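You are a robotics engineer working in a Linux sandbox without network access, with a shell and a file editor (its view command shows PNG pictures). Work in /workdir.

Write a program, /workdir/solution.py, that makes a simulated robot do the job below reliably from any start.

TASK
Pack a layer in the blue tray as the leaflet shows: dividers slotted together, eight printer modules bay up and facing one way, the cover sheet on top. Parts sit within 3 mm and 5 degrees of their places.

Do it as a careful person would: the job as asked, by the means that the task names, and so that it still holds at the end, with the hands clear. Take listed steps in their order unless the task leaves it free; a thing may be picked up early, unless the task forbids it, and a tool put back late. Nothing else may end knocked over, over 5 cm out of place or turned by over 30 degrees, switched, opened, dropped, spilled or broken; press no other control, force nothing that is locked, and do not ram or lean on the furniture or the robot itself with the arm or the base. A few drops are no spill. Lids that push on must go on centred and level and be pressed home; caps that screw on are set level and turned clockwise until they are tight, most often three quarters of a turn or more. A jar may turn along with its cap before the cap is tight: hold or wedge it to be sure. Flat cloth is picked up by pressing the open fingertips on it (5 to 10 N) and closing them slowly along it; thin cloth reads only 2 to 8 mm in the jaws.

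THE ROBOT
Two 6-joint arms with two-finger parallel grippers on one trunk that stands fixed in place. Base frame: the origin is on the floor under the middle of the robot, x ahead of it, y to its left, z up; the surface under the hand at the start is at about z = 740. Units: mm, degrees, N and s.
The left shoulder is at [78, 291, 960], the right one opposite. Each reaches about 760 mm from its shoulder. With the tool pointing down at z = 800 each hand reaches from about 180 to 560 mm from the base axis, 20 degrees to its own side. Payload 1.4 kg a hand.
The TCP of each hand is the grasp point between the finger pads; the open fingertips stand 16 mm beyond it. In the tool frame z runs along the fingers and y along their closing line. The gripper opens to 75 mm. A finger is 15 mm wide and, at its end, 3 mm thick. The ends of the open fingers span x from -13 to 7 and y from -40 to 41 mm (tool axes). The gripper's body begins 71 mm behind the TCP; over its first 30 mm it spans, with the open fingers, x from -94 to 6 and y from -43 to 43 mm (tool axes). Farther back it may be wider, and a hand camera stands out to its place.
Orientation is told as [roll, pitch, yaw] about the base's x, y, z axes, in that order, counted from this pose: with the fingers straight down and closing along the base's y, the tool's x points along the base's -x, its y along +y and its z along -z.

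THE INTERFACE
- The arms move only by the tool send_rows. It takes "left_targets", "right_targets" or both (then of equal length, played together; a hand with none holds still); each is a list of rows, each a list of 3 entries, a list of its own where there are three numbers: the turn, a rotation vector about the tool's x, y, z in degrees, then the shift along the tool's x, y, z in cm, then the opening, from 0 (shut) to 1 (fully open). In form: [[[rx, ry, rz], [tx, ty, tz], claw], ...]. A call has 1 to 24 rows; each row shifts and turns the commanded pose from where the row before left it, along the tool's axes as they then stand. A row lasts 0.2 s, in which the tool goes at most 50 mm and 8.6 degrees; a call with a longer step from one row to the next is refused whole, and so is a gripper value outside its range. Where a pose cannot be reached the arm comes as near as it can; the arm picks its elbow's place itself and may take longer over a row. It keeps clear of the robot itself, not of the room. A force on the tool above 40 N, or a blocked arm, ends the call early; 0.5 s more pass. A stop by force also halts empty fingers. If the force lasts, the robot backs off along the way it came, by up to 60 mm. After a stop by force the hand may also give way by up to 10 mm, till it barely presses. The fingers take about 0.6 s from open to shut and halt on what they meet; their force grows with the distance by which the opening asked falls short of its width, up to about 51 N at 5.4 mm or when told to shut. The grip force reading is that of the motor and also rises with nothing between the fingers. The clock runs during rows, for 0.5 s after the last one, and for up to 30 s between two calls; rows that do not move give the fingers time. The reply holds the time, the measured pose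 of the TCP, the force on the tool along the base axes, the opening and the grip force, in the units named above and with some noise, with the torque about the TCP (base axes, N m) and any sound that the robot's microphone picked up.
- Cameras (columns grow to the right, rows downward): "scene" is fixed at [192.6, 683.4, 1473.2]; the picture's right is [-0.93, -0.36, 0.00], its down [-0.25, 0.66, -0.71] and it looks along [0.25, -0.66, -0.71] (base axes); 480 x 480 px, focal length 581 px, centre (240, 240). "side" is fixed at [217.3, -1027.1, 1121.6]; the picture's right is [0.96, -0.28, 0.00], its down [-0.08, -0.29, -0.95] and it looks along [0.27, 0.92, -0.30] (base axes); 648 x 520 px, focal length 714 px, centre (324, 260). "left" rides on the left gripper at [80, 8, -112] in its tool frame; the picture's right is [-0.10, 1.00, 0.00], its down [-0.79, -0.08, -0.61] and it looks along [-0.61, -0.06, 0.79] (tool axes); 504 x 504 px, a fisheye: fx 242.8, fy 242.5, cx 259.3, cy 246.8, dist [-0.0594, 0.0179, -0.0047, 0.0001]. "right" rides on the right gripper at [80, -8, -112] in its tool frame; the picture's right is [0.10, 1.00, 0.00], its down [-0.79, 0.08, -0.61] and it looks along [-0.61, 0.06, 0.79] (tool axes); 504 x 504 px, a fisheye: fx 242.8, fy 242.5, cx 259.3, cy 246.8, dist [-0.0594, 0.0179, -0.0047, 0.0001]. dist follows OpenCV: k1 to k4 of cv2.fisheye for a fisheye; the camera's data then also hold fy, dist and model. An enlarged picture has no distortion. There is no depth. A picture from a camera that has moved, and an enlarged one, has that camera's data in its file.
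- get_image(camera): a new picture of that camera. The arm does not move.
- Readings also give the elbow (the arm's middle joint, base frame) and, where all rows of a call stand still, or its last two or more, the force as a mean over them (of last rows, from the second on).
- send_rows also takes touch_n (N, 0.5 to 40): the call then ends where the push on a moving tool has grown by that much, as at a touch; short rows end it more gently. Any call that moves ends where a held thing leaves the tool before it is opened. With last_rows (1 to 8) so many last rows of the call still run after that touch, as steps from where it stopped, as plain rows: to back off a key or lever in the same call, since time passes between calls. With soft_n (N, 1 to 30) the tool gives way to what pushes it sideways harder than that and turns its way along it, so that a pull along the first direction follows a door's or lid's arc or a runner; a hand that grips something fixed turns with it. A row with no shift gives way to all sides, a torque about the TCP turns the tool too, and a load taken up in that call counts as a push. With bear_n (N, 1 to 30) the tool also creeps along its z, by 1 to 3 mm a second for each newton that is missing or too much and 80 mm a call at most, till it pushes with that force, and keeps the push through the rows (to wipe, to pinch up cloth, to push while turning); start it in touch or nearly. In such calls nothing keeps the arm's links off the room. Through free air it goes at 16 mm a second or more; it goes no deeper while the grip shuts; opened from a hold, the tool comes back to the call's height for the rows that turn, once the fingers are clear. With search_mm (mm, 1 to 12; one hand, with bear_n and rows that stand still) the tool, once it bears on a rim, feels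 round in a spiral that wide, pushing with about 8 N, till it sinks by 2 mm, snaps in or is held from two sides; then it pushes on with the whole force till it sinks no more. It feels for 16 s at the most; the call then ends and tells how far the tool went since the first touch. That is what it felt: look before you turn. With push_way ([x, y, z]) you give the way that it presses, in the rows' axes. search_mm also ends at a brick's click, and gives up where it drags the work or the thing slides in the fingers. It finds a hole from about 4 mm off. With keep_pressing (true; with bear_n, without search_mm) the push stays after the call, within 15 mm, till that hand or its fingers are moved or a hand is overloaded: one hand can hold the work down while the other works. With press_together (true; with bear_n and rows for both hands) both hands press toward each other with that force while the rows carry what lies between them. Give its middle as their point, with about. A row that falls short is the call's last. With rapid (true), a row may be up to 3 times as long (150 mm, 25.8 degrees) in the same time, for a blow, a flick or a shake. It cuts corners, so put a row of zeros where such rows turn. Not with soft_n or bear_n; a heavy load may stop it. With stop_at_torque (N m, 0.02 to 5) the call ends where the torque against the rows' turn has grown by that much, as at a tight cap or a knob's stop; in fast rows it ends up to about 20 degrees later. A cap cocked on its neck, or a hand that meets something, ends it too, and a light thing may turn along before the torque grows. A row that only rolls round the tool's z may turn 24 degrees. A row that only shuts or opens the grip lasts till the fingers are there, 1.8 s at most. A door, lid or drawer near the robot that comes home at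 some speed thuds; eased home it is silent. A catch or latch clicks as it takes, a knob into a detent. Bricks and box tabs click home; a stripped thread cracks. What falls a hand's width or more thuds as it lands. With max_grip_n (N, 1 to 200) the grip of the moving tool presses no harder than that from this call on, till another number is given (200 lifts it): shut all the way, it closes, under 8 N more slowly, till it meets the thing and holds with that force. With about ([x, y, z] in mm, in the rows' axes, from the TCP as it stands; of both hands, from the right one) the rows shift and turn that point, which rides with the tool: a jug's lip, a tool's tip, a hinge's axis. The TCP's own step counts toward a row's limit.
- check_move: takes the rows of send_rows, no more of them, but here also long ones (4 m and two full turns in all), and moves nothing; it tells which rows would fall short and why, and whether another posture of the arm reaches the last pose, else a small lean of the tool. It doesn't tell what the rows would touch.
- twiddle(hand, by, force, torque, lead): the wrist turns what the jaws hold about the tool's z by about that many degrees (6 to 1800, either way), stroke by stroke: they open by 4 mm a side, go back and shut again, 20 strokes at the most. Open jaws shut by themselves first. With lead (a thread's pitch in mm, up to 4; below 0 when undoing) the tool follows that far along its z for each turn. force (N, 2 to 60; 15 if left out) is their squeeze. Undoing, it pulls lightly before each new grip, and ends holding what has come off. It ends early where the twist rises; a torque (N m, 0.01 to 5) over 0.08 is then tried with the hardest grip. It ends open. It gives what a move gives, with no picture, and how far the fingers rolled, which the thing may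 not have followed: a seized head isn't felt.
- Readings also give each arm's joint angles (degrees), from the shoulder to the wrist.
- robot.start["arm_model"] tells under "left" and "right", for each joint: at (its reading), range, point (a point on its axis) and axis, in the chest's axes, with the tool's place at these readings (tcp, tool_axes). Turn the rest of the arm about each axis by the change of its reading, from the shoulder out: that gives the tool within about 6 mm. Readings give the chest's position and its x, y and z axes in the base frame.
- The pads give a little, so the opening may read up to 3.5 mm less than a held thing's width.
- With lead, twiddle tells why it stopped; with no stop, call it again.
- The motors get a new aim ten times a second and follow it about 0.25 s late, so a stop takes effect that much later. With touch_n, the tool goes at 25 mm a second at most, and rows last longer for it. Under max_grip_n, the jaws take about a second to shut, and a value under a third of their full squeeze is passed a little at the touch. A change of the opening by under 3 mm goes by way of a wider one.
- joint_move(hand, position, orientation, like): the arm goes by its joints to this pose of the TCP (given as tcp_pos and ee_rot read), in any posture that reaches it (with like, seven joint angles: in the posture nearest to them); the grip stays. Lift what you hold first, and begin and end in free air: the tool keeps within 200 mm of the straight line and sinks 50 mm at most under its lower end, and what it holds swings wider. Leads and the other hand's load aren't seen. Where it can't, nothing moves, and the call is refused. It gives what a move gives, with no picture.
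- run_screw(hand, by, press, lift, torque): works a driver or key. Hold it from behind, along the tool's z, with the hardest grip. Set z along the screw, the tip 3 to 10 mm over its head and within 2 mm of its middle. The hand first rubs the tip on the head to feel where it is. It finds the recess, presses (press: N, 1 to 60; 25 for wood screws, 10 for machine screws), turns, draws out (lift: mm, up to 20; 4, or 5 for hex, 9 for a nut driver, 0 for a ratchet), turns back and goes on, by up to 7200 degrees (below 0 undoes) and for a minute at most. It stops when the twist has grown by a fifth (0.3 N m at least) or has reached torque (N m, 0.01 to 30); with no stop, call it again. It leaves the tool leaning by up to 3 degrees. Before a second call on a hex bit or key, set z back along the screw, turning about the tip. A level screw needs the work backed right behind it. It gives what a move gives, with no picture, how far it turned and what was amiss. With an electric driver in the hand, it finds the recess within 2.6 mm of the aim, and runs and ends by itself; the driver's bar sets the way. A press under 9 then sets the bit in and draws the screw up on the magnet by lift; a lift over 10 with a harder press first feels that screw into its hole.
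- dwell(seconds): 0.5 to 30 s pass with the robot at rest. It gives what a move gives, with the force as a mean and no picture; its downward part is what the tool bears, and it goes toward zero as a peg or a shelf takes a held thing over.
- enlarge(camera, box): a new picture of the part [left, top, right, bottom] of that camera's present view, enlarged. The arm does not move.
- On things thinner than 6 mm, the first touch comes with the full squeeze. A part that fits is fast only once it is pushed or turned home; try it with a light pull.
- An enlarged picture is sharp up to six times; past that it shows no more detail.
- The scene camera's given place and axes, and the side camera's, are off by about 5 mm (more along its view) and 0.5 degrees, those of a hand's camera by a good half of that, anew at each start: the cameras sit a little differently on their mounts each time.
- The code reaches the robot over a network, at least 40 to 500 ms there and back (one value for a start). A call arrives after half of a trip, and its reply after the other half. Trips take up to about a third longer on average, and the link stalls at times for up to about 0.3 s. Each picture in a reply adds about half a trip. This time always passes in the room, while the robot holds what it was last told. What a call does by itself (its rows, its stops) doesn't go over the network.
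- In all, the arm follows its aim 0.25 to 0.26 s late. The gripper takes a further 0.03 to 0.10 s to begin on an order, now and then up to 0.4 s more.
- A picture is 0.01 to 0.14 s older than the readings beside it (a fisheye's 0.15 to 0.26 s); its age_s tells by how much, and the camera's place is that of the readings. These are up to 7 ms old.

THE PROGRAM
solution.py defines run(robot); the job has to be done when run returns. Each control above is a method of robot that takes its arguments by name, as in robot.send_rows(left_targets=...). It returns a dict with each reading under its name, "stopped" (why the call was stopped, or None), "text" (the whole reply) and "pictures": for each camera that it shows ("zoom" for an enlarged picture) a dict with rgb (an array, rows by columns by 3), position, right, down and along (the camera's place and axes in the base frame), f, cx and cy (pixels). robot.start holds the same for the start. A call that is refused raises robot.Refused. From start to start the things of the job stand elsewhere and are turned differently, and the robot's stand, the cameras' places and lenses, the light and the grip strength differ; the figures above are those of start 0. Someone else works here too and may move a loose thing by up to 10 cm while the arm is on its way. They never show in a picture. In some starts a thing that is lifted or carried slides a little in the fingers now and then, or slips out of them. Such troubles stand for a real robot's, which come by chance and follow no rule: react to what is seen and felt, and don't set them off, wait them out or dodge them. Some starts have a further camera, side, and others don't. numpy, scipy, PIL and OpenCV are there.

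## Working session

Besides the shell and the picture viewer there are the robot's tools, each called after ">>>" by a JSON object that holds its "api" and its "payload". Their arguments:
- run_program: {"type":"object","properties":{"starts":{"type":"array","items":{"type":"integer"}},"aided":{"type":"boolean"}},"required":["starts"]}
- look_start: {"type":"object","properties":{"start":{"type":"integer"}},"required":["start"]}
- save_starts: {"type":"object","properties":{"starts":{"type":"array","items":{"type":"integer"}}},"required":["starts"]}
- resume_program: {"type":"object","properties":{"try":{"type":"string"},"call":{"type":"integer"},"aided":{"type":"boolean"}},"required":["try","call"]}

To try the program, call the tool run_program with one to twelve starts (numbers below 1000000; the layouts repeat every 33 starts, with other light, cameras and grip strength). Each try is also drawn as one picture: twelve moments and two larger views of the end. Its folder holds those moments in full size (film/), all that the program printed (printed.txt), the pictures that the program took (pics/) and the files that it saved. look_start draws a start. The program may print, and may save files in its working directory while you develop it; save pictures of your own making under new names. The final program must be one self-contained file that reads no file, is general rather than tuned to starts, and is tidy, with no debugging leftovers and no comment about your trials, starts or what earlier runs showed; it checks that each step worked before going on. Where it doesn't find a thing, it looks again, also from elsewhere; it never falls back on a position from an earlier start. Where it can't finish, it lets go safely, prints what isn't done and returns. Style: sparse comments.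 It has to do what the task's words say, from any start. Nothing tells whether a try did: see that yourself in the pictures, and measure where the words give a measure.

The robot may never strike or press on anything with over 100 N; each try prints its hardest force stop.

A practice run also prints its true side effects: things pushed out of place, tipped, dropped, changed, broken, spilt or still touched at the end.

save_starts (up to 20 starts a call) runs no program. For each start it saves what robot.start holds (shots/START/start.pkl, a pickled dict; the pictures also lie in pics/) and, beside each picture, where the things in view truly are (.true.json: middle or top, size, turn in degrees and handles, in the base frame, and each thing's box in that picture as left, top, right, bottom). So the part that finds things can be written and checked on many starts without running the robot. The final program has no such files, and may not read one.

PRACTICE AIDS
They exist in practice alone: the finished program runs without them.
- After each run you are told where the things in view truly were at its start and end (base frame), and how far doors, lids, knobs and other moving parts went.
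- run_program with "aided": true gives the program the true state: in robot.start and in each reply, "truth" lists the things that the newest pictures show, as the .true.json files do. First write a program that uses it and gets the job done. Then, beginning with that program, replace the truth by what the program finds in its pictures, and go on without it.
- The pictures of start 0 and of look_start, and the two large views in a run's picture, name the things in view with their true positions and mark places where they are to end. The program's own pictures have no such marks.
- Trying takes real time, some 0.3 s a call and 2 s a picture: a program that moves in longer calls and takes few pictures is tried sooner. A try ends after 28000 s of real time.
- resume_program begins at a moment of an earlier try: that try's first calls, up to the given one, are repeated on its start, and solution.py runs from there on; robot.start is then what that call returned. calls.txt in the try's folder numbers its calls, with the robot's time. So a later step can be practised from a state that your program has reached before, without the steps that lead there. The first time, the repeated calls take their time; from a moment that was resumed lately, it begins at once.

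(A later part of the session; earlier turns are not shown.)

```bash
cd /workdir; cat dev/arm.py dev/eyes.py
```

```text
from shapes import *  # dev

MOUNTS = {"right": frame([80.1, -7.85, -111.0], turn([-30.58, -27.72, 81.08])),
          "left": frame([80.07, 7.82, -110.46], turn([-28.46, -31.36, 91.75]))}
OPENING = 75.0
CLEAR, ARMS_APART = TABLE + 55, 165.0
HULL = np.vstack([box((-7, 6), (-41, 41), (16,)), box((-50, 6), (-52, 52), (-32,)), box((-96, 8), (-50, 50), (-66, -170)),
                  box((72, 100), (-22, 22), (-134, -106))])
# Per joint, in degrees: its dead band, its least sure step, and the scatter of a step.
FRICTION = np.array([0.36, 0.92, 0.47, 0.66, 0.64, 0.5])
LEAST_STEP = np.array([0.05, 0.1, 0.3, 0.3, 0.05, 0.05])
SCATTER = np.array([0.06, 0.14, 0.18, 0.18, 0.07, 0.07])
# Arm model: joint offsets, sag per N m, backlash, and a twist of the tool.
MODEL_MEAN = np.r_[np.zeros(6), 0, 0.05, 0.05, 0.35, 0, 0, 0.12, 0, 0, 0.04, 0.12, 0.05, np.zeros(6)]
MODEL_SIGMA = np.r_[1, 1.5, 1.5, 1.5, 1.5, 1.5, 1e-3, 0.04, 0.04, 0.3, 0.4, 1e-3, 0.04, 1e-3, 1e-3, 0.04, 0.05, 0.03,
                    0.7, 0.7, 0.7, 0.3, 0.3, 0.3]


class Trouble(Exception):
    """A step did not work."""


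def overreach(step):
    """How far past its dead band a joint is aimed when it moves by a step: it creeps a little before that."""
    step = np.clip(step, 0.02, 50)
    return step + 0.15 * np.log(-np.expm1(-step / 0.15))


def gauge(spot, tolerance, slant=(0, 0)):
    """Turns a twist of the tool into errors at a spot, in tolerances; a shift along the slant counts as height."""
    shear = np.eye(6)
    shear[:2, 2] = np.negative(slant)
    return shear @ adjoint(inv(spot)) / np.array(tolerance, float)[:, None]


def gravity_torque(side, q):
    shoulder, elbow, joint4, wrist, T = chain(side, q)
    masses = np.array([1.47, 0.98, 0.47, 0.4, 0.65])
    centres = np.array([(shoulder + elbow) / 2, (elbow + joint4) / 2, wrist, wrist, apply(T, [-38, 0, -90])])
    axes = jacobian(side, q)[3:].T
    torque = np.zeros(6)
    for j, point in enumerate((shoulder, elbow, joint4, wrist)):
        lever = masses[j:] @ (centres[j:] - point)
        torque[j + 1] = 9.81e-3 * (lever[0] * axes[j + 1, 1] - lever[1] * axes[j + 1, 0])
    return torque


class Arm:
    """One arm, driven in joint space with its friction and its calibration allowed for."""

    def __init__(self, robot, side):
        self.robot, self.side = robot, side
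        self.model, self.drift = MODEL_MEAN.copy(), np.eye(4)
        self.play, self.bias, self.friction = np.zeros(6), np.zeros(6), FRICTION.copy()
        self.q = read_joints(side, robot.start)
        self.aim, self.claw, self.synced = self.q.copy(), 1.0, False
        self.hand = Body(PALM, np.eye(4))
        self.camera = Body(None, MOUNTS[side], self.hand)
        self.fingers = [Body(FINGERS[s], np.eye(4), self.hand) for s in (-1, 1)]
        self.lens = View(robot.start["pictures"][side], self.camera)
        self.held = self.partner = None
        self.take(robot.start)

    @property
    def pose(self):
        return self.hand.pose

    @property
    def riders(self):
        return [self.hand] + self.fingers + ([self.held] if self.held else [])

    def take(self, reply):
        q = read_joints(self.side, reply)
        self.play = np.clip(self.play + (q - self.q) / 0.13, -1, 1)
        self.q, self.width = q, float(reply[self.side + "_width"])
        self.reply = reply  # dev
        for s, finger in zip((-1, 1), self.fingers):
            finger.pose = frame([0, s * self.width / 2, 0])
        self.correct(self.drift)

    def correct(self, drift):
        """Sets the local correction between the arm's model and where the camera finds the hand."""
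        self.drift = drift
        self.hand.pose = drift @ self.tool(self.q, self.play)

    def settle(self):
        """Keeps the hand where a fit has put it."""
        self.drift = self.pose @ inv(self.tool(self.q, self.play))

    def slack(self, q, play):
        """The true joint angles less the read ones are this matrix times the model."""
        torque = gravity_torque(self.side, q)
        flank = np.clip(play - torque / 0.08, -1, 1)
        return np.hstack([np.eye(6), np.diag(torque), -np.diag(flank), np.zeros((6, 6))])

    def tool(self, q, play):
        return fk(self.side, q + self.slack(q, play) @ self.model) @ twist(self.model[18:])

    def joints(self, T, room=0.0):
        """The joint readings at which the tool is at T; None where it is out of reach."""
        true = ik(self.side, inv(self.drift) @ T @ inv(twist(self.model[18:])))
        if true is None:
            return None
        play = np.clip(self.play + (true - self.q - self.slack(self.q, self.play) @ self.model) / 0.3, -1, 1)
        q = true - self.slack(true, play) @ self.model
        return q if margin(q) > room and stand_gap(self.side, fk(self.side, q)) > 3 + room else None

    def gap(self, path):
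        other = skeleton(self.partner.side, self.partner.q)
        return min(apart(skeleton(self.side, q), other) for q in path)

    def lowest(self, T):
        points = HULL if self.held is None else np.vstack([HULL, apply(self.held.pose, self.held.shape.bounds)])
        return float((points @ T[2, :3]).min() + T[2, 3])

    def sync(self):
        """Makes the commanded pose known, by commanding the present one."""
        T = fk(self.side, self.q)
        angles = Rotation.from_matrix(T[:3, :3] @ DOWN).as_euler("xyz", degrees=True)
        self.aim = self.q.copy()
        self.take(self.robot.joint_move(hand=self.side, position=T[:3, 3].tolist(), orientation=angles.tolist()))
        self.synced = True

    def send(self, aims, give=9.0):
        """Plays joint aims as rows; raises Trouble if the arm is stopped, or a joint falls short by more than give."""
        rows, last = [], self.aim
        for q in aims:
            for parts in range(1, 40):
                frames = [fk(self.side, last + (q - last) * i / parts) for i in range(parts + 1)]
                steps = [untwist(inv(a) @ b) for a, b in zip(frames, frames[1:])]
                if all(np.linalg.norm(s[:3]) < 49 and np.linalg.norm(s[3:]) < 8.5 for s in steps):
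                    break
            rows += [[s[3:].tolist(), (s[:3] / 10).tolist(), self.claw] for s in steps]
            last = q
        self.aim = last.copy()
        for i in range(0, len(rows), 24):
            reply = self.robot.send_rows(**{self.side + "_targets": rows[i:i + 24]})
            self.take(reply)
            if reply["stopped"]:
                note("STOPPED", reply["text"])  # dev
                self.aim, self.synced = self.q.copy(), False
                raise Trouble(f"the {self.side} arm was stopped: {reply['stopped']}")
        if np.abs(self.q - self.aim).max() > give:
            note("FAR", self.q - self.aim, reply["text"])  # dev
            self.synced = False
            raise Trouble(f"the {self.side} arm fell short")

    def follow(self, path, free=True):
        """Leads each joint along the path by its friction; at rest the aims sit amid the dead bands."""
        aims, start, last, way, run = [], self.q, self.q, np.zeros(6), np.zeros(6)
        for q in path:
            step, lead = q - last, self.friction.copy()
            lead[1] *= 0.25 + gravity_torque(self.side, q)[1] / 11
            heading = np.where(np.abs(step) > 0.04, np.sign(step), way)
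            run, way = np.where(heading == way, run, 0) + step * heading, heading
            if not aims and np.abs(step).max() < 3:
                aims.append(last + self.bias + 0.7 * lead * way)
            aims.append(q + self.bias + way * (lead + overreach(run) - np.clip(run, 0.02, 50)))
            last = q
        self.send(aims + [aims[-1], last + self.bias], 4.5 if free else 9.0)
        self.play = np.where(run > 0.3, way, self.play)
        self.correct(self.drift)
        trace(self.side, len(path), free, start, last, self.q, way, self.bias, self.friction)  # dev
        if free:
            run = np.minimum(run, 5)
            short = np.clip(overreach(run) - overreach(run + (self.q - last) * way), -0.6, 0.6) * np.abs(way)
            creep = (self.q - start) * (way == 0)
            creep = np.clip(creep - np.clip(creep, -0.06, 0.06), -0.3, 0.3)
            self.bias = np.clip(self.bias + 0.33 * short * way - 1.2 * creep, -0.9, 0.9)
            self.friction = np.clip(self.friction + 0.15 * short - 0.3 * np.abs(creep), 0.5 * FRICTION, 1.7 * FRICTION)

    def line(self, *goals, step=12.0, free=True):
        """Moves the tool along straight lines."""
        path, last = [], self.pose
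        for T in goals:
            d = untwist(inv(last) @ T)
            n = math.ceil(max(np.linalg.norm(d[:3]) / step, np.linalg.norm(d[3:]) / min(7, step / 2), 1e-6))
            path += [self.joints(between(last, T, (i + 1) / n)) for i in range(n)]
            last = T
        if any(q is None for q in path):
            raise Trouble(f"a place is out of the {self.side} arm's reach")
        self.follow(path, free)

    def response(self):
        """The tool's twist per degree of each joint."""
        return np.kron(np.eye(2), self.pose[:3, :3].T) @ jacobian(self.side, self.q)

    def step(self, step, free=True):
        play = np.where(step == 0, self.play, np.sign(step))
        self.follow([self.q + step + (self.slack(self.q, self.play) - self.slack(self.q, play)) @ self.model], free)

    def nudge(self, miss, scale, free=True):
        """A small move that makes up what is missing on a gauge, by those joints whose stick and slip matters least."""
        J, best = scale @ self.response(), (np.inf, None)
        for used in itertools.product((False, True), repeat=6):
            used = np.array(used)
            A, step = J[:, used], np.zeros(6)
            step[used] = np.linalg.solve(A.T @ A + 0.05 * np.eye(used.sum()), A.T @ miss)
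            step = np.where(used, np.sign(step) * np.maximum(np.abs(step), LEAST_STEP), 0)
            cost = ((miss - J @ step) ** 2).sum() + ((A * SCATTER[used]) ** 2).sum()
            if used.any() and cost < best[0]:
                best = cost, step
        before, q = self.pose, self.q  # dev
        self.step(best[1], free)
        note("      nudge", best[1], "did", self.q - q, "miss", miss, "->", miss - scale @ untwist(inv(before) @ self.pose))  # dev

    def trim(self, T, scale, tries=5, free=True):
        """Brings the tool to T, within the tolerances of a gauge."""
        for _ in range(tries):
            miss = untwist(inv(self.pose) @ T)
            if np.abs(scale @ miss).max() < 1:
                return
            if np.linalg.norm(miss) > 9:
                self.line(T, free=free)
            else:
                self.nudge(scale @ miss, scale, free)

    def above(self, T, least=40.0):
        """The pose from which the tool comes down to T: clear of all that stands on the table."""
        rise = max(least, CLEAR - self.lowest(T))
        return frame([*(-0.4 * rise * T[:2, 2]), rise]) @ T

    def rise(self):
        rise = CLEAR - self.lowest(self.pose)
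        while rise > 3:
            for outward in (0, -0.5, 0.5, -1.5):
                T = frame(rz(self.q[0]) @ [outward * rise, 0, rise]) @ self.pose
                if self.joints(T, 1) is not None:
                    return self.line(T, free=False)
            rise -= 5

    def route(self, goal):
        """Even steps in joint space to a goal, arched where they would sink."""
        floor = min(self.lowest(self.pose), self.lowest(self.drift @ self.tool(goal, self.play)), CLEAR + 20) - 3
        n, arch = math.ceil(max(np.abs(goal - self.q).max() / 7, 1e-6)), 0
        while True:
            path = [self.q + (goal - self.q) * s - [0, arch * math.sin(math.pi * s), 0, 0, 0, 0]
                    for s in np.linspace(0, 1, n + 1)]
            poses = [self.drift @ self.tool(q, self.play) for q in path]
            steps = [untwist(inv(a) @ b) for a, b in zip(poses, poses[1:])]
            if any(np.linalg.norm(s[:3]) > 40 or np.linalg.norm(s[3:]) > 7.5 for s in steps):
                n += 1
            elif min(map(self.lowest, poses)) < floor and arch < 30:
                arch += 2
            else:
                return path[1:]

    def travel(self, T, insist=True):
        """Rises clear of the table and goes to the tool pose T, round the stand, with the other arm out of the way."""
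        self.rise()
        if not self.synced:
            self.sync()
        if np.linalg.norm(T[:3, 3] - self.pose[:3, 3]) > 120:
            self.correct(np.eye(4))
        goal = self.joints(T)
        if goal is None:
            raise Trouble(f"a place is out of the {self.side} arm's reach")
        path = self.route(goal)
        if insist and self.gap(path) < ARMS_APART:
            self.partner.park(False)
        if min(stand_gap(self.side, fk(self.side, q)) for q in path) < 2:
            note("detour")  # dev
            self.follow(self.route(np.r_[(self.q[0] + goal[0]) / 2, 25, 85, 70, 0, (self.q[5] + goal[5]) / 2]))
            path = self.route(goal)
        self.follow(path)

    def park(self, insist=True):
        sign = 1 if self.side == "left" else -1
        T = pointing([300, 450 * sign, 970], 25 * sign)
        if np.linalg.norm(self.pose[:3, 3] - T[:3, 3]) > 30:
            self.travel(T, insist)

    def jaws(self, width):
        self.claw = float(np.clip(width / OPENING, 0, 1))
        self.send([self.aim])

    def picture(self, points=None, pad=0.05):
        """The hand camera's whole view, or its enlarged part that holds the points (base frame)."""
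        if points is None:
            self.lens = View(self.robot.get_image(camera=self.side)["pictures"][self.side], self.camera)
            return self.lens
        X = apply(inv(self.camera.world), points)
        slopes = np.clip(X[:, :2] / np.maximum(X[:, 2:], 1), -1.3, 1.3)
        middle, half = (slopes.min(0) + slopes.max(0)) / 2, max(np.ptp(slopes, axis=0).max() / 2 + pad, 0.18)
        uv = np.clip(self.lens.project(np.array([(middle[0] + s * half, middle[1], 1) for s in (-1, 0, 1)])), 6, 497)
        row = (uv[:, 1].min() + uv[:, 1].max()) / 2
        part = [round(v) for v in (uv[0, 0], row - 5, uv[2, 0], row + 5)]
        return View(self.robot.enlarge(camera=self.side, box=part)["pictures"]["zoom"], self.camera, self.lens.mat)


def calibrate(sightings, arms, tray):
    """Fits the arm models and the tray's place to sightings (arm, joints, play, tray in the tool frame, spread)."""
    slots = {arm.side: slice(6 + 24 * i, 30 + 24 * i) for i, arm in enumerate(arms)}
    weight = 1 / np.r_[100, 100, 1e-3, 1e-3, 1e-3, 30, np.tile(MODEL_SIGMA, len(arms))] ** 2
    for step in range(8):
        H = np.diag(weight)
        g = weight * np.concatenate([np.zeros(6)] + [MODEL_MEAN - arm.model for arm in arms])
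        misses = []
        for arm, q, play, seen, spread in sightings:
            T, slack = arm.tool(q, play), arm.slack(q, play)
            to_tray = adjoint(inv(seen))
            J = np.zeros((6, len(weight)))
            J[:, :6] = np.eye(6)
            moves = np.kron(np.eye(2), T[:3, :3].T) @ jacobian(arm.side, q + slack @ arm.model) @ slack
            J[:, slots[arm.side]] = -to_tray @ (moves + np.eye(6, 24, 18))
            e = untwist(inv(tray.pose) @ T @ seen)
            W = np.linalg.inv(spread + to_tray @ np.diag([0.4] * 3 + [0.03] * 3) @ to_tray.T)
            misses.append(math.sqrt(e @ W @ e / 6))
            W /= 1 + (misses[-1] / 2) ** 2 * (step > 1)
            H += J.T @ W @ J
            g += J.T @ W @ e
        delta = np.linalg.solve(H, g)
        tray.pose = tray.pose @ twist(delta[:6])
        for arm in arms:
            arm.model += delta[slots[arm.side]]
    return np.array(misses)
from find import *  # dev

HAND_SIGMA = (1.5, 1.5, 2.0, 0.4, 0.4, 0.3)
WATCHER_SIGMA = (6, 6, 6, 1.5, 1.5, 1.5)
WIDE, NEAR, FINE = (20, 14, 9, 5, 3, 1.8, 1.2), (8, 5, 3, 1.8, 1.2), (3, 1.8, 1.2, 1.2)
TIPS = frame([0, 0, 16])


def flat(shift, yaw):
    """The sigma of a thing that may only slide on the table."""
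    return shift, shift, 0, 0, 0, yaw


def facing(T, like):
    """T, turned by half a turn if that brings its y axis nearer to a direction."""
    return T @ frame(R=rz(180 * (T[:2, 1] @ like[:2] < 0)))


def pinch(tip, yaw=0.0, tilt=0.0, lean=0.0):
    """The tool frame that puts the fingertips at a point."""
    return pointing(tip, yaw, tilt, lean) @ inv(TIPS)


def comfort(arm, *poses):
    """How far the arm stays from its limits at these tool poses; below zero out of reach."""
    room = 90.0
    for T in poses:
        q = arm.joints(T)
        if q is None:
            return -1.0
        room = min(room, margin(q), (q[2] - Q_LOW[2]) / 3, stand_gap(arm.side, fk(arm.side, q)))
    return room


class Scene:
    """The arms, and what is known of the things on the table."""

    def __init__(self, robot):
        self.robot = robot
        self.left, self.right = self.arms = Arm(robot, "left"), Arm(robot, "right")
        self.left.partner, self.right.partner = self.right, self.left
        self.things = []
        self.tray = None

    def study(self, views, free, radii=NEAR, tag=""):
        """Fits the free bodies (body: sigma) to the views; these may be hands, whose local correction then follows."""
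        parts = [b for arm in self.arms for b in [arm.hand] + arm.fingers]
        measured = [b for b in free if b not in parts]
        measured += [b for b in self.things if b.on in measured and b not in free and b.shape in (LONG, SHORT)]
        bodies = self.things + parts + [b for b in measured if b not in self.things]
        before = {b: b.pose.copy() for b in free}  # dev
        fit(views, bodies, measured, {b: np.array(sigma, float) for b, sigma in free.items()}, radii)
        for arm in self.arms:
            arm.settle()
        n = keep(tag, views, bodies, before, {b: np.array(s, float) for b, s in free.items()}, measured, radii, q=[a.q for a in self.arms], width=[a.width for a in self.arms])  # dev
        note(f"look {n} {tag}", *[f"\n      {NAMES[id(b.shape)]} {b.shares}/{b.seen} moved {untwist(inv(before[b]) @ b.pose)} sd {b.spread}" for b in free])  # dev

    def choose(self, views, body, guesses, free, radii, least, enough=0.0, tag=""):
        """Fits from guesses of a body's pose, and keeps the best result if it scores at least so much."""
        before = {b: b.pose for b in free}
        best = least, before
        for guess in guesses:
            for b in free:
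                b.pose = guess if b is body else before[b]
            self.study(views, free, radii, tag)
            if body.score > best[0] and body.seen > 25:
                best = body.score, {b: b.pose for b in free}
                if body.score > enough:
                    break
        for b, pose in best[1].items():
            b.pose = pose
        for arm in self.arms:
            arm.settle()
        return best[1] is not before

    def search(self, arm, view, shape, top, centre, reach, count=1):
        return locate(view, arm.riders, shape, top, centre, reach, count)

    def relocate(self, arm, body, top, sigma=HAND_SIGMA, least=0.48):
        """Finds a thing that stands level where it was, or near there, in a new picture; tells whether it did."""
        view = arm.picture()

        def guesses():
            yield body.pose
            for _, T in self.search(arm, view, body.shape, top, body.pose[:2, 3], 150, 2):
                yield facing(T, body.pose[:2, 1])
        return self.choose([view], body, guesses(), {body: flat(10, 3), arm.hand: sigma}, WIDE, least, 0.65, "find")

    def look_for(self, arm, body, top, name):
        for shift, azimuth, distance, elevation in ((0, None, 300, 70), (70, 150, 380, 60), (-70, 210, 380, 60)):
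            self.vantage(arm, body.pose[:3, 3] + [0, shift, 0], distance, elevation, azimuth)
            if self.relocate(arm, body, top, least=0.55):
                return
        raise Trouble(f"the {name} was not found")

    def vantage(self, arm, target, distance, elevation, azimuth=None, beside=False):
        """Brings the camera to look at a point, as nearly from the given side as the arm allows."""
        if azimuth is None:
            away = root(arm.side) - target
            azimuth = math.degrees(math.atan2(away[1], away[0]))
        options = itertools.product((0, -30, 40, 80, 130, 200), (0, -8, 8, -16, 16, -30), (0, -10, 10, -20, 20, -35, 35, -50, 50))
        weights = np.array([0.08, 1, 1] if beside else [0.25, 1, 0.5])
        for dd, de, da in sorted(options, key=lambda o: np.linalg.norm(o * weights)):
            eye = target + rz(azimuth + da) @ ry(-elevation - de) @ [distance + dd, 0, 0]
            T = pointing(eye, azimuth + da + 180, 66 - elevation - de) @ frame(-arm.camera.pose[:3, 3])
            q = arm.joints(T, 7)
            if q is not None and arm.lowest(T) > CLEAR and not (beside and arm.gap([q]) < ARMS_APART + 25):
                note("vantage", arm.side, distance + dd, elevation + de, azimuth + da)  # dev
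                return arm.travel(T, not beside)
        raise Trouble(f"the {arm.side} arm finds no place to look from")

    def sight_fingers(self, arm):
        """Finds where the camera sits relative to the fingers."""
        arm.picture()
        view = arm.picture(apply(arm.pose, box((-6, 6), (-44, 44), (-15, 16))))
        fit([view], arm.fingers, arm.fingers, {arm.camera: np.array([3, 3, 3, 0.3, 0.3, 0.3])}, (6, 4, 2.5, 1.5, 0.8, 0.6))
        note("fingers", arm.side, untwist(inv(MOUNTS[arm.side]) @ arm.camera.pose), [f.shares for f in arm.fingers])  # dev

    def viewpoints(self, arm, count):
        """Widely different tool poses from which the arm sees the tray."""
        rng, options = np.random.default_rng(1), []
        x, y = self.tray.pose[:2, 3]
        corners = apply(self.tray.pose, box((-165, 0, 165), (-71, 71), (22,)))
        for _ in range(4000):
            place = [rng.uniform(250, x), y + rng.uniform(-200, 420), rng.uniform(850, 950)]
            T = pointing(place, rng.uniform(-130, 130), rng.uniform(-5, 35), rng.uniform(-25, 25))
            q = ik(arm.side, T)
            if margin(q) > 10 and abs(q[0]) < 62 and stand_gap(arm.side, T) > 25:
                X = apply(inv(T @ arm.camera.pose), corners)
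                uv = arm.lens.project(X)
                clear = arm.lens.inside(uv, 25) & (uv[:, 1] < 240) & (np.linalg.norm(X, axis=1) < 530)
                if clear.sum() >= 5:
                    options.append(q)
        chosen, scale = [arm.q], np.array([1.5, 1, 1, 1, 1, 0.35])
        while options and len(chosen) <= count:
            gaps = [min(np.linalg.norm((q - c) * scale) for c in chosen) for q in options]
            chosen.append(options.pop(int(np.argmax(gaps))))
        tour = [chosen.pop(0)]
        while chosen:
            tour.append(chosen.pop(int(np.argmin([np.abs(q - tour[-1]).max() for q in chosen]))))
        return [fk(arm.side, q) for q in tour[1:]]

    def sight_tray(self, arm, centre, reach):
        """The empty tray as the arm sees it from where it stands; None if unseen."""
        view = arm.picture()
        merit, T = self.search(arm, view, TRAY, TABLE + 22, centre, reach)[0]
        tray = Body(TRAY, facing(T, [1, 0]))
        self.study([view], {tray: (20, 20, 15, 4, 4, 5)}, WIDE, "tray")
        return tray if merit > 0.5 and tray.score > 0.52 and tray.seen > 100 else None

    def calibrate_arms(self):
        """Finds the tray, and fits both arms' models to its looks from many postures."""
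        sightings = []
        for arm in self.arms:
            arm.sync()
        for arm, first in ((self.right, pointing([370, -190, 960], 0, 25)), (self.left, pointing([380, 120, 960], -40, 20))):
            arm.partner.park(False)
            arm.travel(first)
            self.sight_fingers(arm)
            for shift in ((0, 0), (60, 70), (0, -90), (-40, 90)):
                if self.tray is None:
                    arm.travel(frame([*shift, 0]) @ first)
                    self.tray = self.sight_tray(arm, (500, -180), 270)
            if self.tray is None:
                raise Trouble("the tray was not found")
            self.tray.pose = level(self.tray.pose, TABLE)
            for T in self.viewpoints(arm, 7):
                arm.travel(T)
                tray = self.sight_tray(arm, self.tray.pose[:2, 3], 130)
                if tray:
                    sightings.append((arm, arm.q, arm.play, inv(arm.pose) @ tray.pose, tray.cov))
                    misses = calibrate(sightings, self.arms, self.tray)
                    arm.correct(np.eye(4))
            note("calibrated", arm.side, misses, "\n", arm.model, self.tray.pose[:3, 3], yaw_of(self.tray.pose))  # dev
        self.things.append(self.tray)
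```

```bash
cd /workdir; cat dev/strips.py
```

```text
from eyes import *  # dev

RIM, SEAT = 22.5, 15.0
SEATS = [frame([0, 0, SEAT])] + [frame([x, 0, SEAT], rz(90)) for x in (0, 82, -82)]
STRIP_IN_HAND = (3, 0.4, 2, 1, 1.5, 0.3)
PINCH_GAUGE = gauge(TIPS, (2.5, 1.2, 1.5, 1.5, 1.5, 0.7))


class Dividers(Scene):
    """Slots the dividers into the tray."""

    def __init__(self, robot):
        super().__init__(robot)
        self.rack = self.rack_home = None

    def find_rack(self):
        self.rack = Body(RACK, self.tray.pose @ frame([0, -165, 0]))
        strips = [Body(SHORT if i else LONG, frame([0, 45 - 30 * i, 16]), self.rack) for i in range(4)]
        self.things = [b for b in self.things if b.shape not in (RACK, LONG, SHORT)] + [self.rack] + strips
        self.look_for(self.right, self.rack, TABLE + 13, "rack")
        self.rack_home = self.rack.pose[:3, 3]
        note("rack", versus(self.rack, "rack"))  # dev

    def plan_divider(self, strip, seat, shove=(0, 0, 0), pull=(0, 0, 0)):
        """The best (merit, grip, lean in the rack) for a divider, were the rack shoved and the tray pulled so."""
        arm, best = self.right, (-99.0, None, 0)
        spots = (0, -41, 41, -62, 62) if strip.shape is LONG else (-22,)
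        for x, tilt, flip in itertools.product(spots, range(-20, 45, 5), (0, 180)):
            grip = frame(R=rz(flip)) @ pinch([x, 0, 1], 0, tilt)
            ends = [frame(pull) @ self.tray.pose @ seat @ frame(R=rz(turned)) @ grip for turned in (0, 180)]
            there = max(comfort(arm, T, lifted(T, 45)) for T in ends)
            for lean in (0, 5, -5, 9, -9, 13, -13) if there > 4 else ():
                T = frame(shove) @ strip.world @ frame(R=rx(lean)) @ grip
                room = min(there, comfort(arm, T, lifted(T, 60)))
                merit = 3 * min(room, 10) + 0.5 * min(room, 25) - 0.25 * abs(tilt - 5) - 0.08 * abs(x + 20) - abs(lean)
                if room > 4 and merit > best[0]:
                    best = merit, grip, lean
                if room >= min(there, 12):
                    break
        return best

    def slide(self, arm, shift):
        """Drags what the fingers hold over the table, aiming beyond by what the wrist gives."""
        goal, lead = frame(shift) @ arm.pose, np.zeros(3)
        for _ in range(3):
            arm.line(frame(lead) @ goal, step=4, free=False)
            left = (goal[:3, 3] - arm.pose[:3, 3]) * [1, 1, 0]
            note("slide", shift, left)  # dev
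            if np.linalg.norm(left) < 4:
                break
            lead = np.clip(lead + left, -25, 25)

    def draw_tray(self):
        """Draws the tray nearer by its wall, where the long divider's seat is beyond the arm's reach."""
        arm, strip = self.right, next(b for b in self.things if b.shape is LONG)
        way = (root("right") - self.tray.pose[:3, 3]) * [1, 1, 0]
        way /= np.linalg.norm(way)
        pull = next((d for d in range(0, 36, 5) if self.plan_divider(strip, SEATS[0], pull=d * way)[0] > 20), 36)
        note("pull", pull)  # dev
        if not pull:
            return
        grips = [frame([x, -70, 0], rz(flip)) @ pinch([0, 0, 13], 0, tilt) for x in (25, 45) for flip in (0, 180) for tilt in (0, 15)]
        grip = max(grips, key=lambda G: comfort(arm, self.tray.pose @ G, lifted(self.tray.pose @ G, 50)))
        arm.jaws(24)
        arm.travel(arm.above(self.tray.pose @ grip))
        if not self.relocate(arm, self.tray, TABLE + 22):
            raise Trouble("the tray was lost from sight")
        arm.line(lifted(self.tray.pose @ grip, 16), self.tray.pose @ grip, step=8)
        arm.jaws(0)
        before = arm.pose
        if arm.width > 1:
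            self.slide(arm, max(pull, 15) * way)
        self.tray.pose = level(arm.pose @ inv(before) @ self.tray.pose, TABLE)
        arm.follow([arm.q], free=False)
        arm.jaws(20)
        arm.line(lifted(arm.pose, 25), free=False)

    def needed_shove(self):
        """How far the rack has to go from the stand for its last divider to come within reach."""
        last = [b for b in self.things if b.on is self.rack][-1]
        allowed = 42 - np.linalg.norm(self.rack.pose[:3, 3] - self.rack_home)
        shove = 0
        while shove < allowed and self.plan_divider(last, SEATS[-1], shove=(shove, 0, 0))[0] < 22:
            shove += 6
        return np.clip(shove, 0, max(allowed, 0))

    def pick_divider(self, strip, seat):
        """Pinches a divider and draws it out of the rack."""
        arm, rack = self.right, self.rack
        arm.jaws(OPENING)
        for attempt in range(4):
            _, grip, lean = self.plan_divider(strip, seat)
            if grip is None:
                self.look_for(arm, rack, TABLE + 13, "rack")
                raise Trouble("a divider is out of reach")
            taken, before = frame(R=rx(lean)) @ grip, rack.pose
            arm.travel(lifted(strip.world @ taken, 60))
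            if not self.relocate(arm, rack, TABLE + 13):
                self.look_for(arm, rack, TABLE + 13, "rack")
            elif np.linalg.norm(untwist(inv(before) @ rack.pose)) < 10 and comfort(arm, strip.world @ taken) > 3.5:
                break
        else:
            raise Trouble("the rack does not stay in view")
        arm.jaws(22)
        arm.line(lifted(strip.world @ taken, 18))
        self.study([arm.picture()], {rack: flat(2, 0.7), strip: flat(0.7, 0.3), arm.hand: HAND_SIGMA}, FINE, "strip")
        if strip.shares[1] < 0.5:
            raise Trouble("a divider is not in its slot")
        arm.line(strip.world @ taken, step=6)
        arm.trim(strip.world @ taken, PINCH_GAUGE)
        arm.jaws(0)
        x, _, z, _, pitch, _ = untwist(inv(strip.world @ taken) @ arm.pose)
        note("gripped", arm.width, lean, untwist(inv(strip.world @ taken) @ arm.pose))  # dev
        if not 1.0 < arm.width < 6:
            raise Trouble("a divider was missed")
        strip.pose, strip.on, arm.held = inv(grip @ twist([x, 0, z, 0, pitch, 0])), arm.hand, strip
        shove = self.needed_shove() if strip.shape is SHORT and any(b.on is rack for b in self.things) else 0
        if shove > 3:
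            before = arm.pose
            self.slide(arm, np.array([shove, 0, 0]))
            rack.pose = frame((arm.pose - before)[:3, 3] * [1, 1, 0]) @ rack.pose
        arm.line(strip.world @ lifted(inv(strip.pose), 16), step=6, free=False)

    def watch_divider(self, strip, seat, radii=FINE, tag=""):
        """The strip's lower corners, from their places on the rim above the seat, as both cameras show them."""
        views = [self.right.picture(), self.left.picture(np.vstack([self.tray.corners, strip.corners]))]
        free = {self.tray: flat(3, 1), self.right.hand: HAND_SIGMA, self.left.hand: WATCHER_SIGMA, strip: STRIP_IN_HAND}
        self.study(views, free, radii, tag)
        if strip.score < 0.5:
            slides = [strip.pose @ twist([x, 0, 0, 0, pitch, 0]) for x in (0, 14, -14) for pitch in (0, 4, -4)]
            self.choose(views, strip, slides, {**free, strip: (6, 0.4, 5, 1, 4, 0.3)}, (12,) + NEAR, strip.score, 0.7, "slid")
        if min(self.tray.shares[1], strip.shares[1]) < 0.5:
            raise Trouble("the divider or the tray was lost from sight")
        note("   ends", tag, self.ends(strip, seat).ravel(), self.tray.shares, strip.shares)  # dev
        return self.ends(strip, seat)

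    def ends(self, strip, seat):
        corners = box(strip.shape.bounds[[0, -1], 0], (0,), (-11,))
        return apply(inv(self.tray.pose @ seat) @ strip.world, corners) - corners - [0, 0, RIM - SEAT + 11]

    def swing(self, strip, seat, joint=1):
        """How the strip's lower corners move, in the seat's axes, per degree of a joint."""
        motion = adjoint(inv(strip.pose)) @ self.right.response()[:, joint]
        corners = box(strip.shape.bounds[[0, -1], 0], (0,), (-11,))
        axes = (inv(self.tray.pose @ seat) @ strip.world)[:3, :3]
        return (motion[:3] + np.cross(np.radians(motion[3:]), corners)) @ axes.T

    def dip(self, strip, seat, end, depth):
        """Lowers an end between its ribs by the shoulder alone, whose path has no scatter, wagging it a little."""
        arm, wag = self.right, min(1.2 / abs(self.swing(strip, seat, 5)[end, 1]), 1.3)
        for attempt in range(2):
            height, rate = self.ends(strip, seat)[end, 2], -self.swing(strip, seat)[end, 2]
            heights = np.linspace(min(height, 1.0), -depth - 2 * attempt, 10)
            arm.follow([arm.q + [0, (height - h) / rate, 0, 0, 0, wag * s]
                        for h, s in zip(heights, (0, 1, 1, -1, -1, 1, 1, -1, -1, 0))], free=False)
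            ends = self.watch_divider(strip, seat, NEAR, "dip")[:end + 1]
            if np.abs(ends[:, 1]).max() > 2.5 or ends[0, 0] > 2.8 or ends[end, 2] > 0 > ends[0, 0] + 0.3:
                return False
            if ends[:, 2].max() < -3.2:
                return True
        return False

    def enter_near(self, strip, seat, inset):
        """Tilts the strip and dips its near end between the ribs, inset from the wall."""
        arm, half, hover = self.right, strip.shape.bounds[-1, 0], 3.0
        corner, pitch = frame([-half, 0, -11]), math.degrees(5.5 / half)
        for attempt in range(5):
            motion = self.swing(strip, seat)[0]
            slant = motion[:2] / motion[2]
            place = frame([inset - half + (hover + 1) * slant[0], hover * slant[1], RIM - SEAT + hover], ry(-pitch))
            goal = self.tray.pose @ seat @ place @ inv(corner) @ inv(strip.pose)
            scale = gauge(strip.pose @ corner @ frame(R=ry(pitch)), (0.8, 0.7, 1.6, 2.5, pitch / 6, pitch / 10), slant)
            note("   steer", inset, slant, scale @ untwist(inv(arm.pose) @ goal))  # dev
            if attempt and np.abs(scale @ untwist(inv(arm.pose) @ goal)).max() < 1.3:
                break
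            arm.trim(goal, scale)
            self.watch_divider(strip, seat, tag="steer")
        return self.dip(strip, seat, 0, 7.0)

    def enter_far(self, strip, seat):
        """Slides the near end up to the wall, brings the far end over its ribs, and dips it."""
        half = strip.shape.bounds[-1, 0]
        for attempt in range(4):
            (near, far), motion = self.ends(strip, seat), self.swing(strip, seat)
            slant = motion[1, :2] / motion[1, 2]
            gap, aside = np.array([near[0], far[1]]) - slant * far[2]
            push = gap + 1.8 if gap > (0.3 if attempt else -0.8) else 0.0
            if push == 0 and abs(aside) < 1.0 and far[2] > 0:
                break
            rise = np.clip(far[2], 2, 5) - far[2]
            tolerance = np.array([0.9, 0.5, 1.3, 2.5, 35 / half, 25 / half])
            turns = np.degrees([0, -(rise + 0.5 * (near[2] + 6)), -aside + slant[1] * rise]) / (2 * half)
            miss = np.r_[-push, -aside, rise, turns] / tolerance
            self.right.nudge(miss, gauge(strip.pose @ frame([half, 0, -11]), tolerance, slant), free=False)
            if self.watch_divider(strip, seat, tag="align")[0, 2] > -2:
                return False
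        return self.dip(strip, seat, 1, 8.0)

    def post_watcher(self, strip, seat):
        """Brings the left camera to where it sees the tray's ends and the strip from the side."""
        azimuth = 138 if strip.shape is LONG else 120
        for elevation in (38, 50, 30):
            self.vantage(self.left, (self.tray.pose @ seat)[:3, 3], 380, elevation, azimuth, beside=True)
            self.left.picture()
            view = self.left.picture(self.tray.corners, 0.1)
            if self.choose([view], self.tray, [self.tray.pose], {self.tray: flat(3, 1), self.left.hand: WATCHER_SIGMA}, WIDE, 0.4):
                return
        self.look_for(self.right, self.tray, TABLE + 22, "tray")
        raise Trouble("the tray was lost from sight")

    def seat_divider(self, strip, seat):
        arm, inset = self.right, 1.1
        for attempt in range(3):
            turns = [seat @ frame(R=rz(a)) for a in (0, 180)]
            seat, before = max(turns, key=lambda S: comfort(arm, self.tray.pose @ S @ inv(strip.pose))), self.tray.pose
            arm.travel(self.tray.pose @ seat @ frame([0, 0, 36]) @ inv(strip.pose))
            if not self.relocate(arm, self.tray, TABLE + 22, least=0.2) or self.tray.shares[1] < 0.6:
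                self.look_for(arm, self.tray, TABLE + 22, "tray")
            elif np.linalg.norm(untwist(inv(before) @ self.tray.pose)) < 15:
                break
        self.post_watcher(strip, seat)
        if self.swing(strip, seat)[:, 0].mean() > 0:
            seat, strip.pose = seat @ frame(R=rz(180)), strip.pose @ frame(R=rz(180))
        for attempt in range(8):
            self.watch_divider(strip, seat, NEAR, "over")
            if not self.enter_near(strip, seat, inset):
                x, y, z = self.ends(strip, seat)[0]
                inset += 0.9 if z > -1.5 and x < 1.5 else -0.7 if x > 2.5 else 0
                print(NAMES[id(strip.shape)][0] + "0", end=" ")  # dev
            elif self.enter_far(strip, seat):
                arm.line(self.tray.pose @ seat @ frame([0, 0, -2.5]) @ inv(strip.pose), step=3, free=False)
                ends = self.watch_divider(strip, seat, NEAR, "down") + [0, 0, RIM - SEAT + 11]
                print(NAMES[id(strip.shape)][0] + "2", end=" ")  # dev
                if np.abs(ends).max() < 2.5:
                    return seat
            else: print(NAMES[id(strip.shape)][0] + "1", end=" ")  # dev
            arm.line(lifted(arm.pose, 7 - self.ends(strip, seat)[:, 2].min()), step=5, free=False)
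        raise Trouble("a divider does not go in")

    def place_divider(self, index):
        arm = self.right
        if arm.held is None:
            strips = [b for b in self.things if b.on is self.rack and b.shape is (SHORT if index else LONG)]
            if not strips:
                raise Trouble("a divider is missing from the rack")
            self.pick_divider(strips[0], SEATS[index])
        strip = arm.held
        seat = self.seat_divider(strip, SEATS[index])
        arm.follow([arm.q], free=False)
        arm.jaws(16)
        strip.pose, strip.on, arm.held = seat, self.tray, None
        arm.line(lifted(arm.pose, 30), step=8, free=False)
        note("left", in_tray("divider"))  # dev
```

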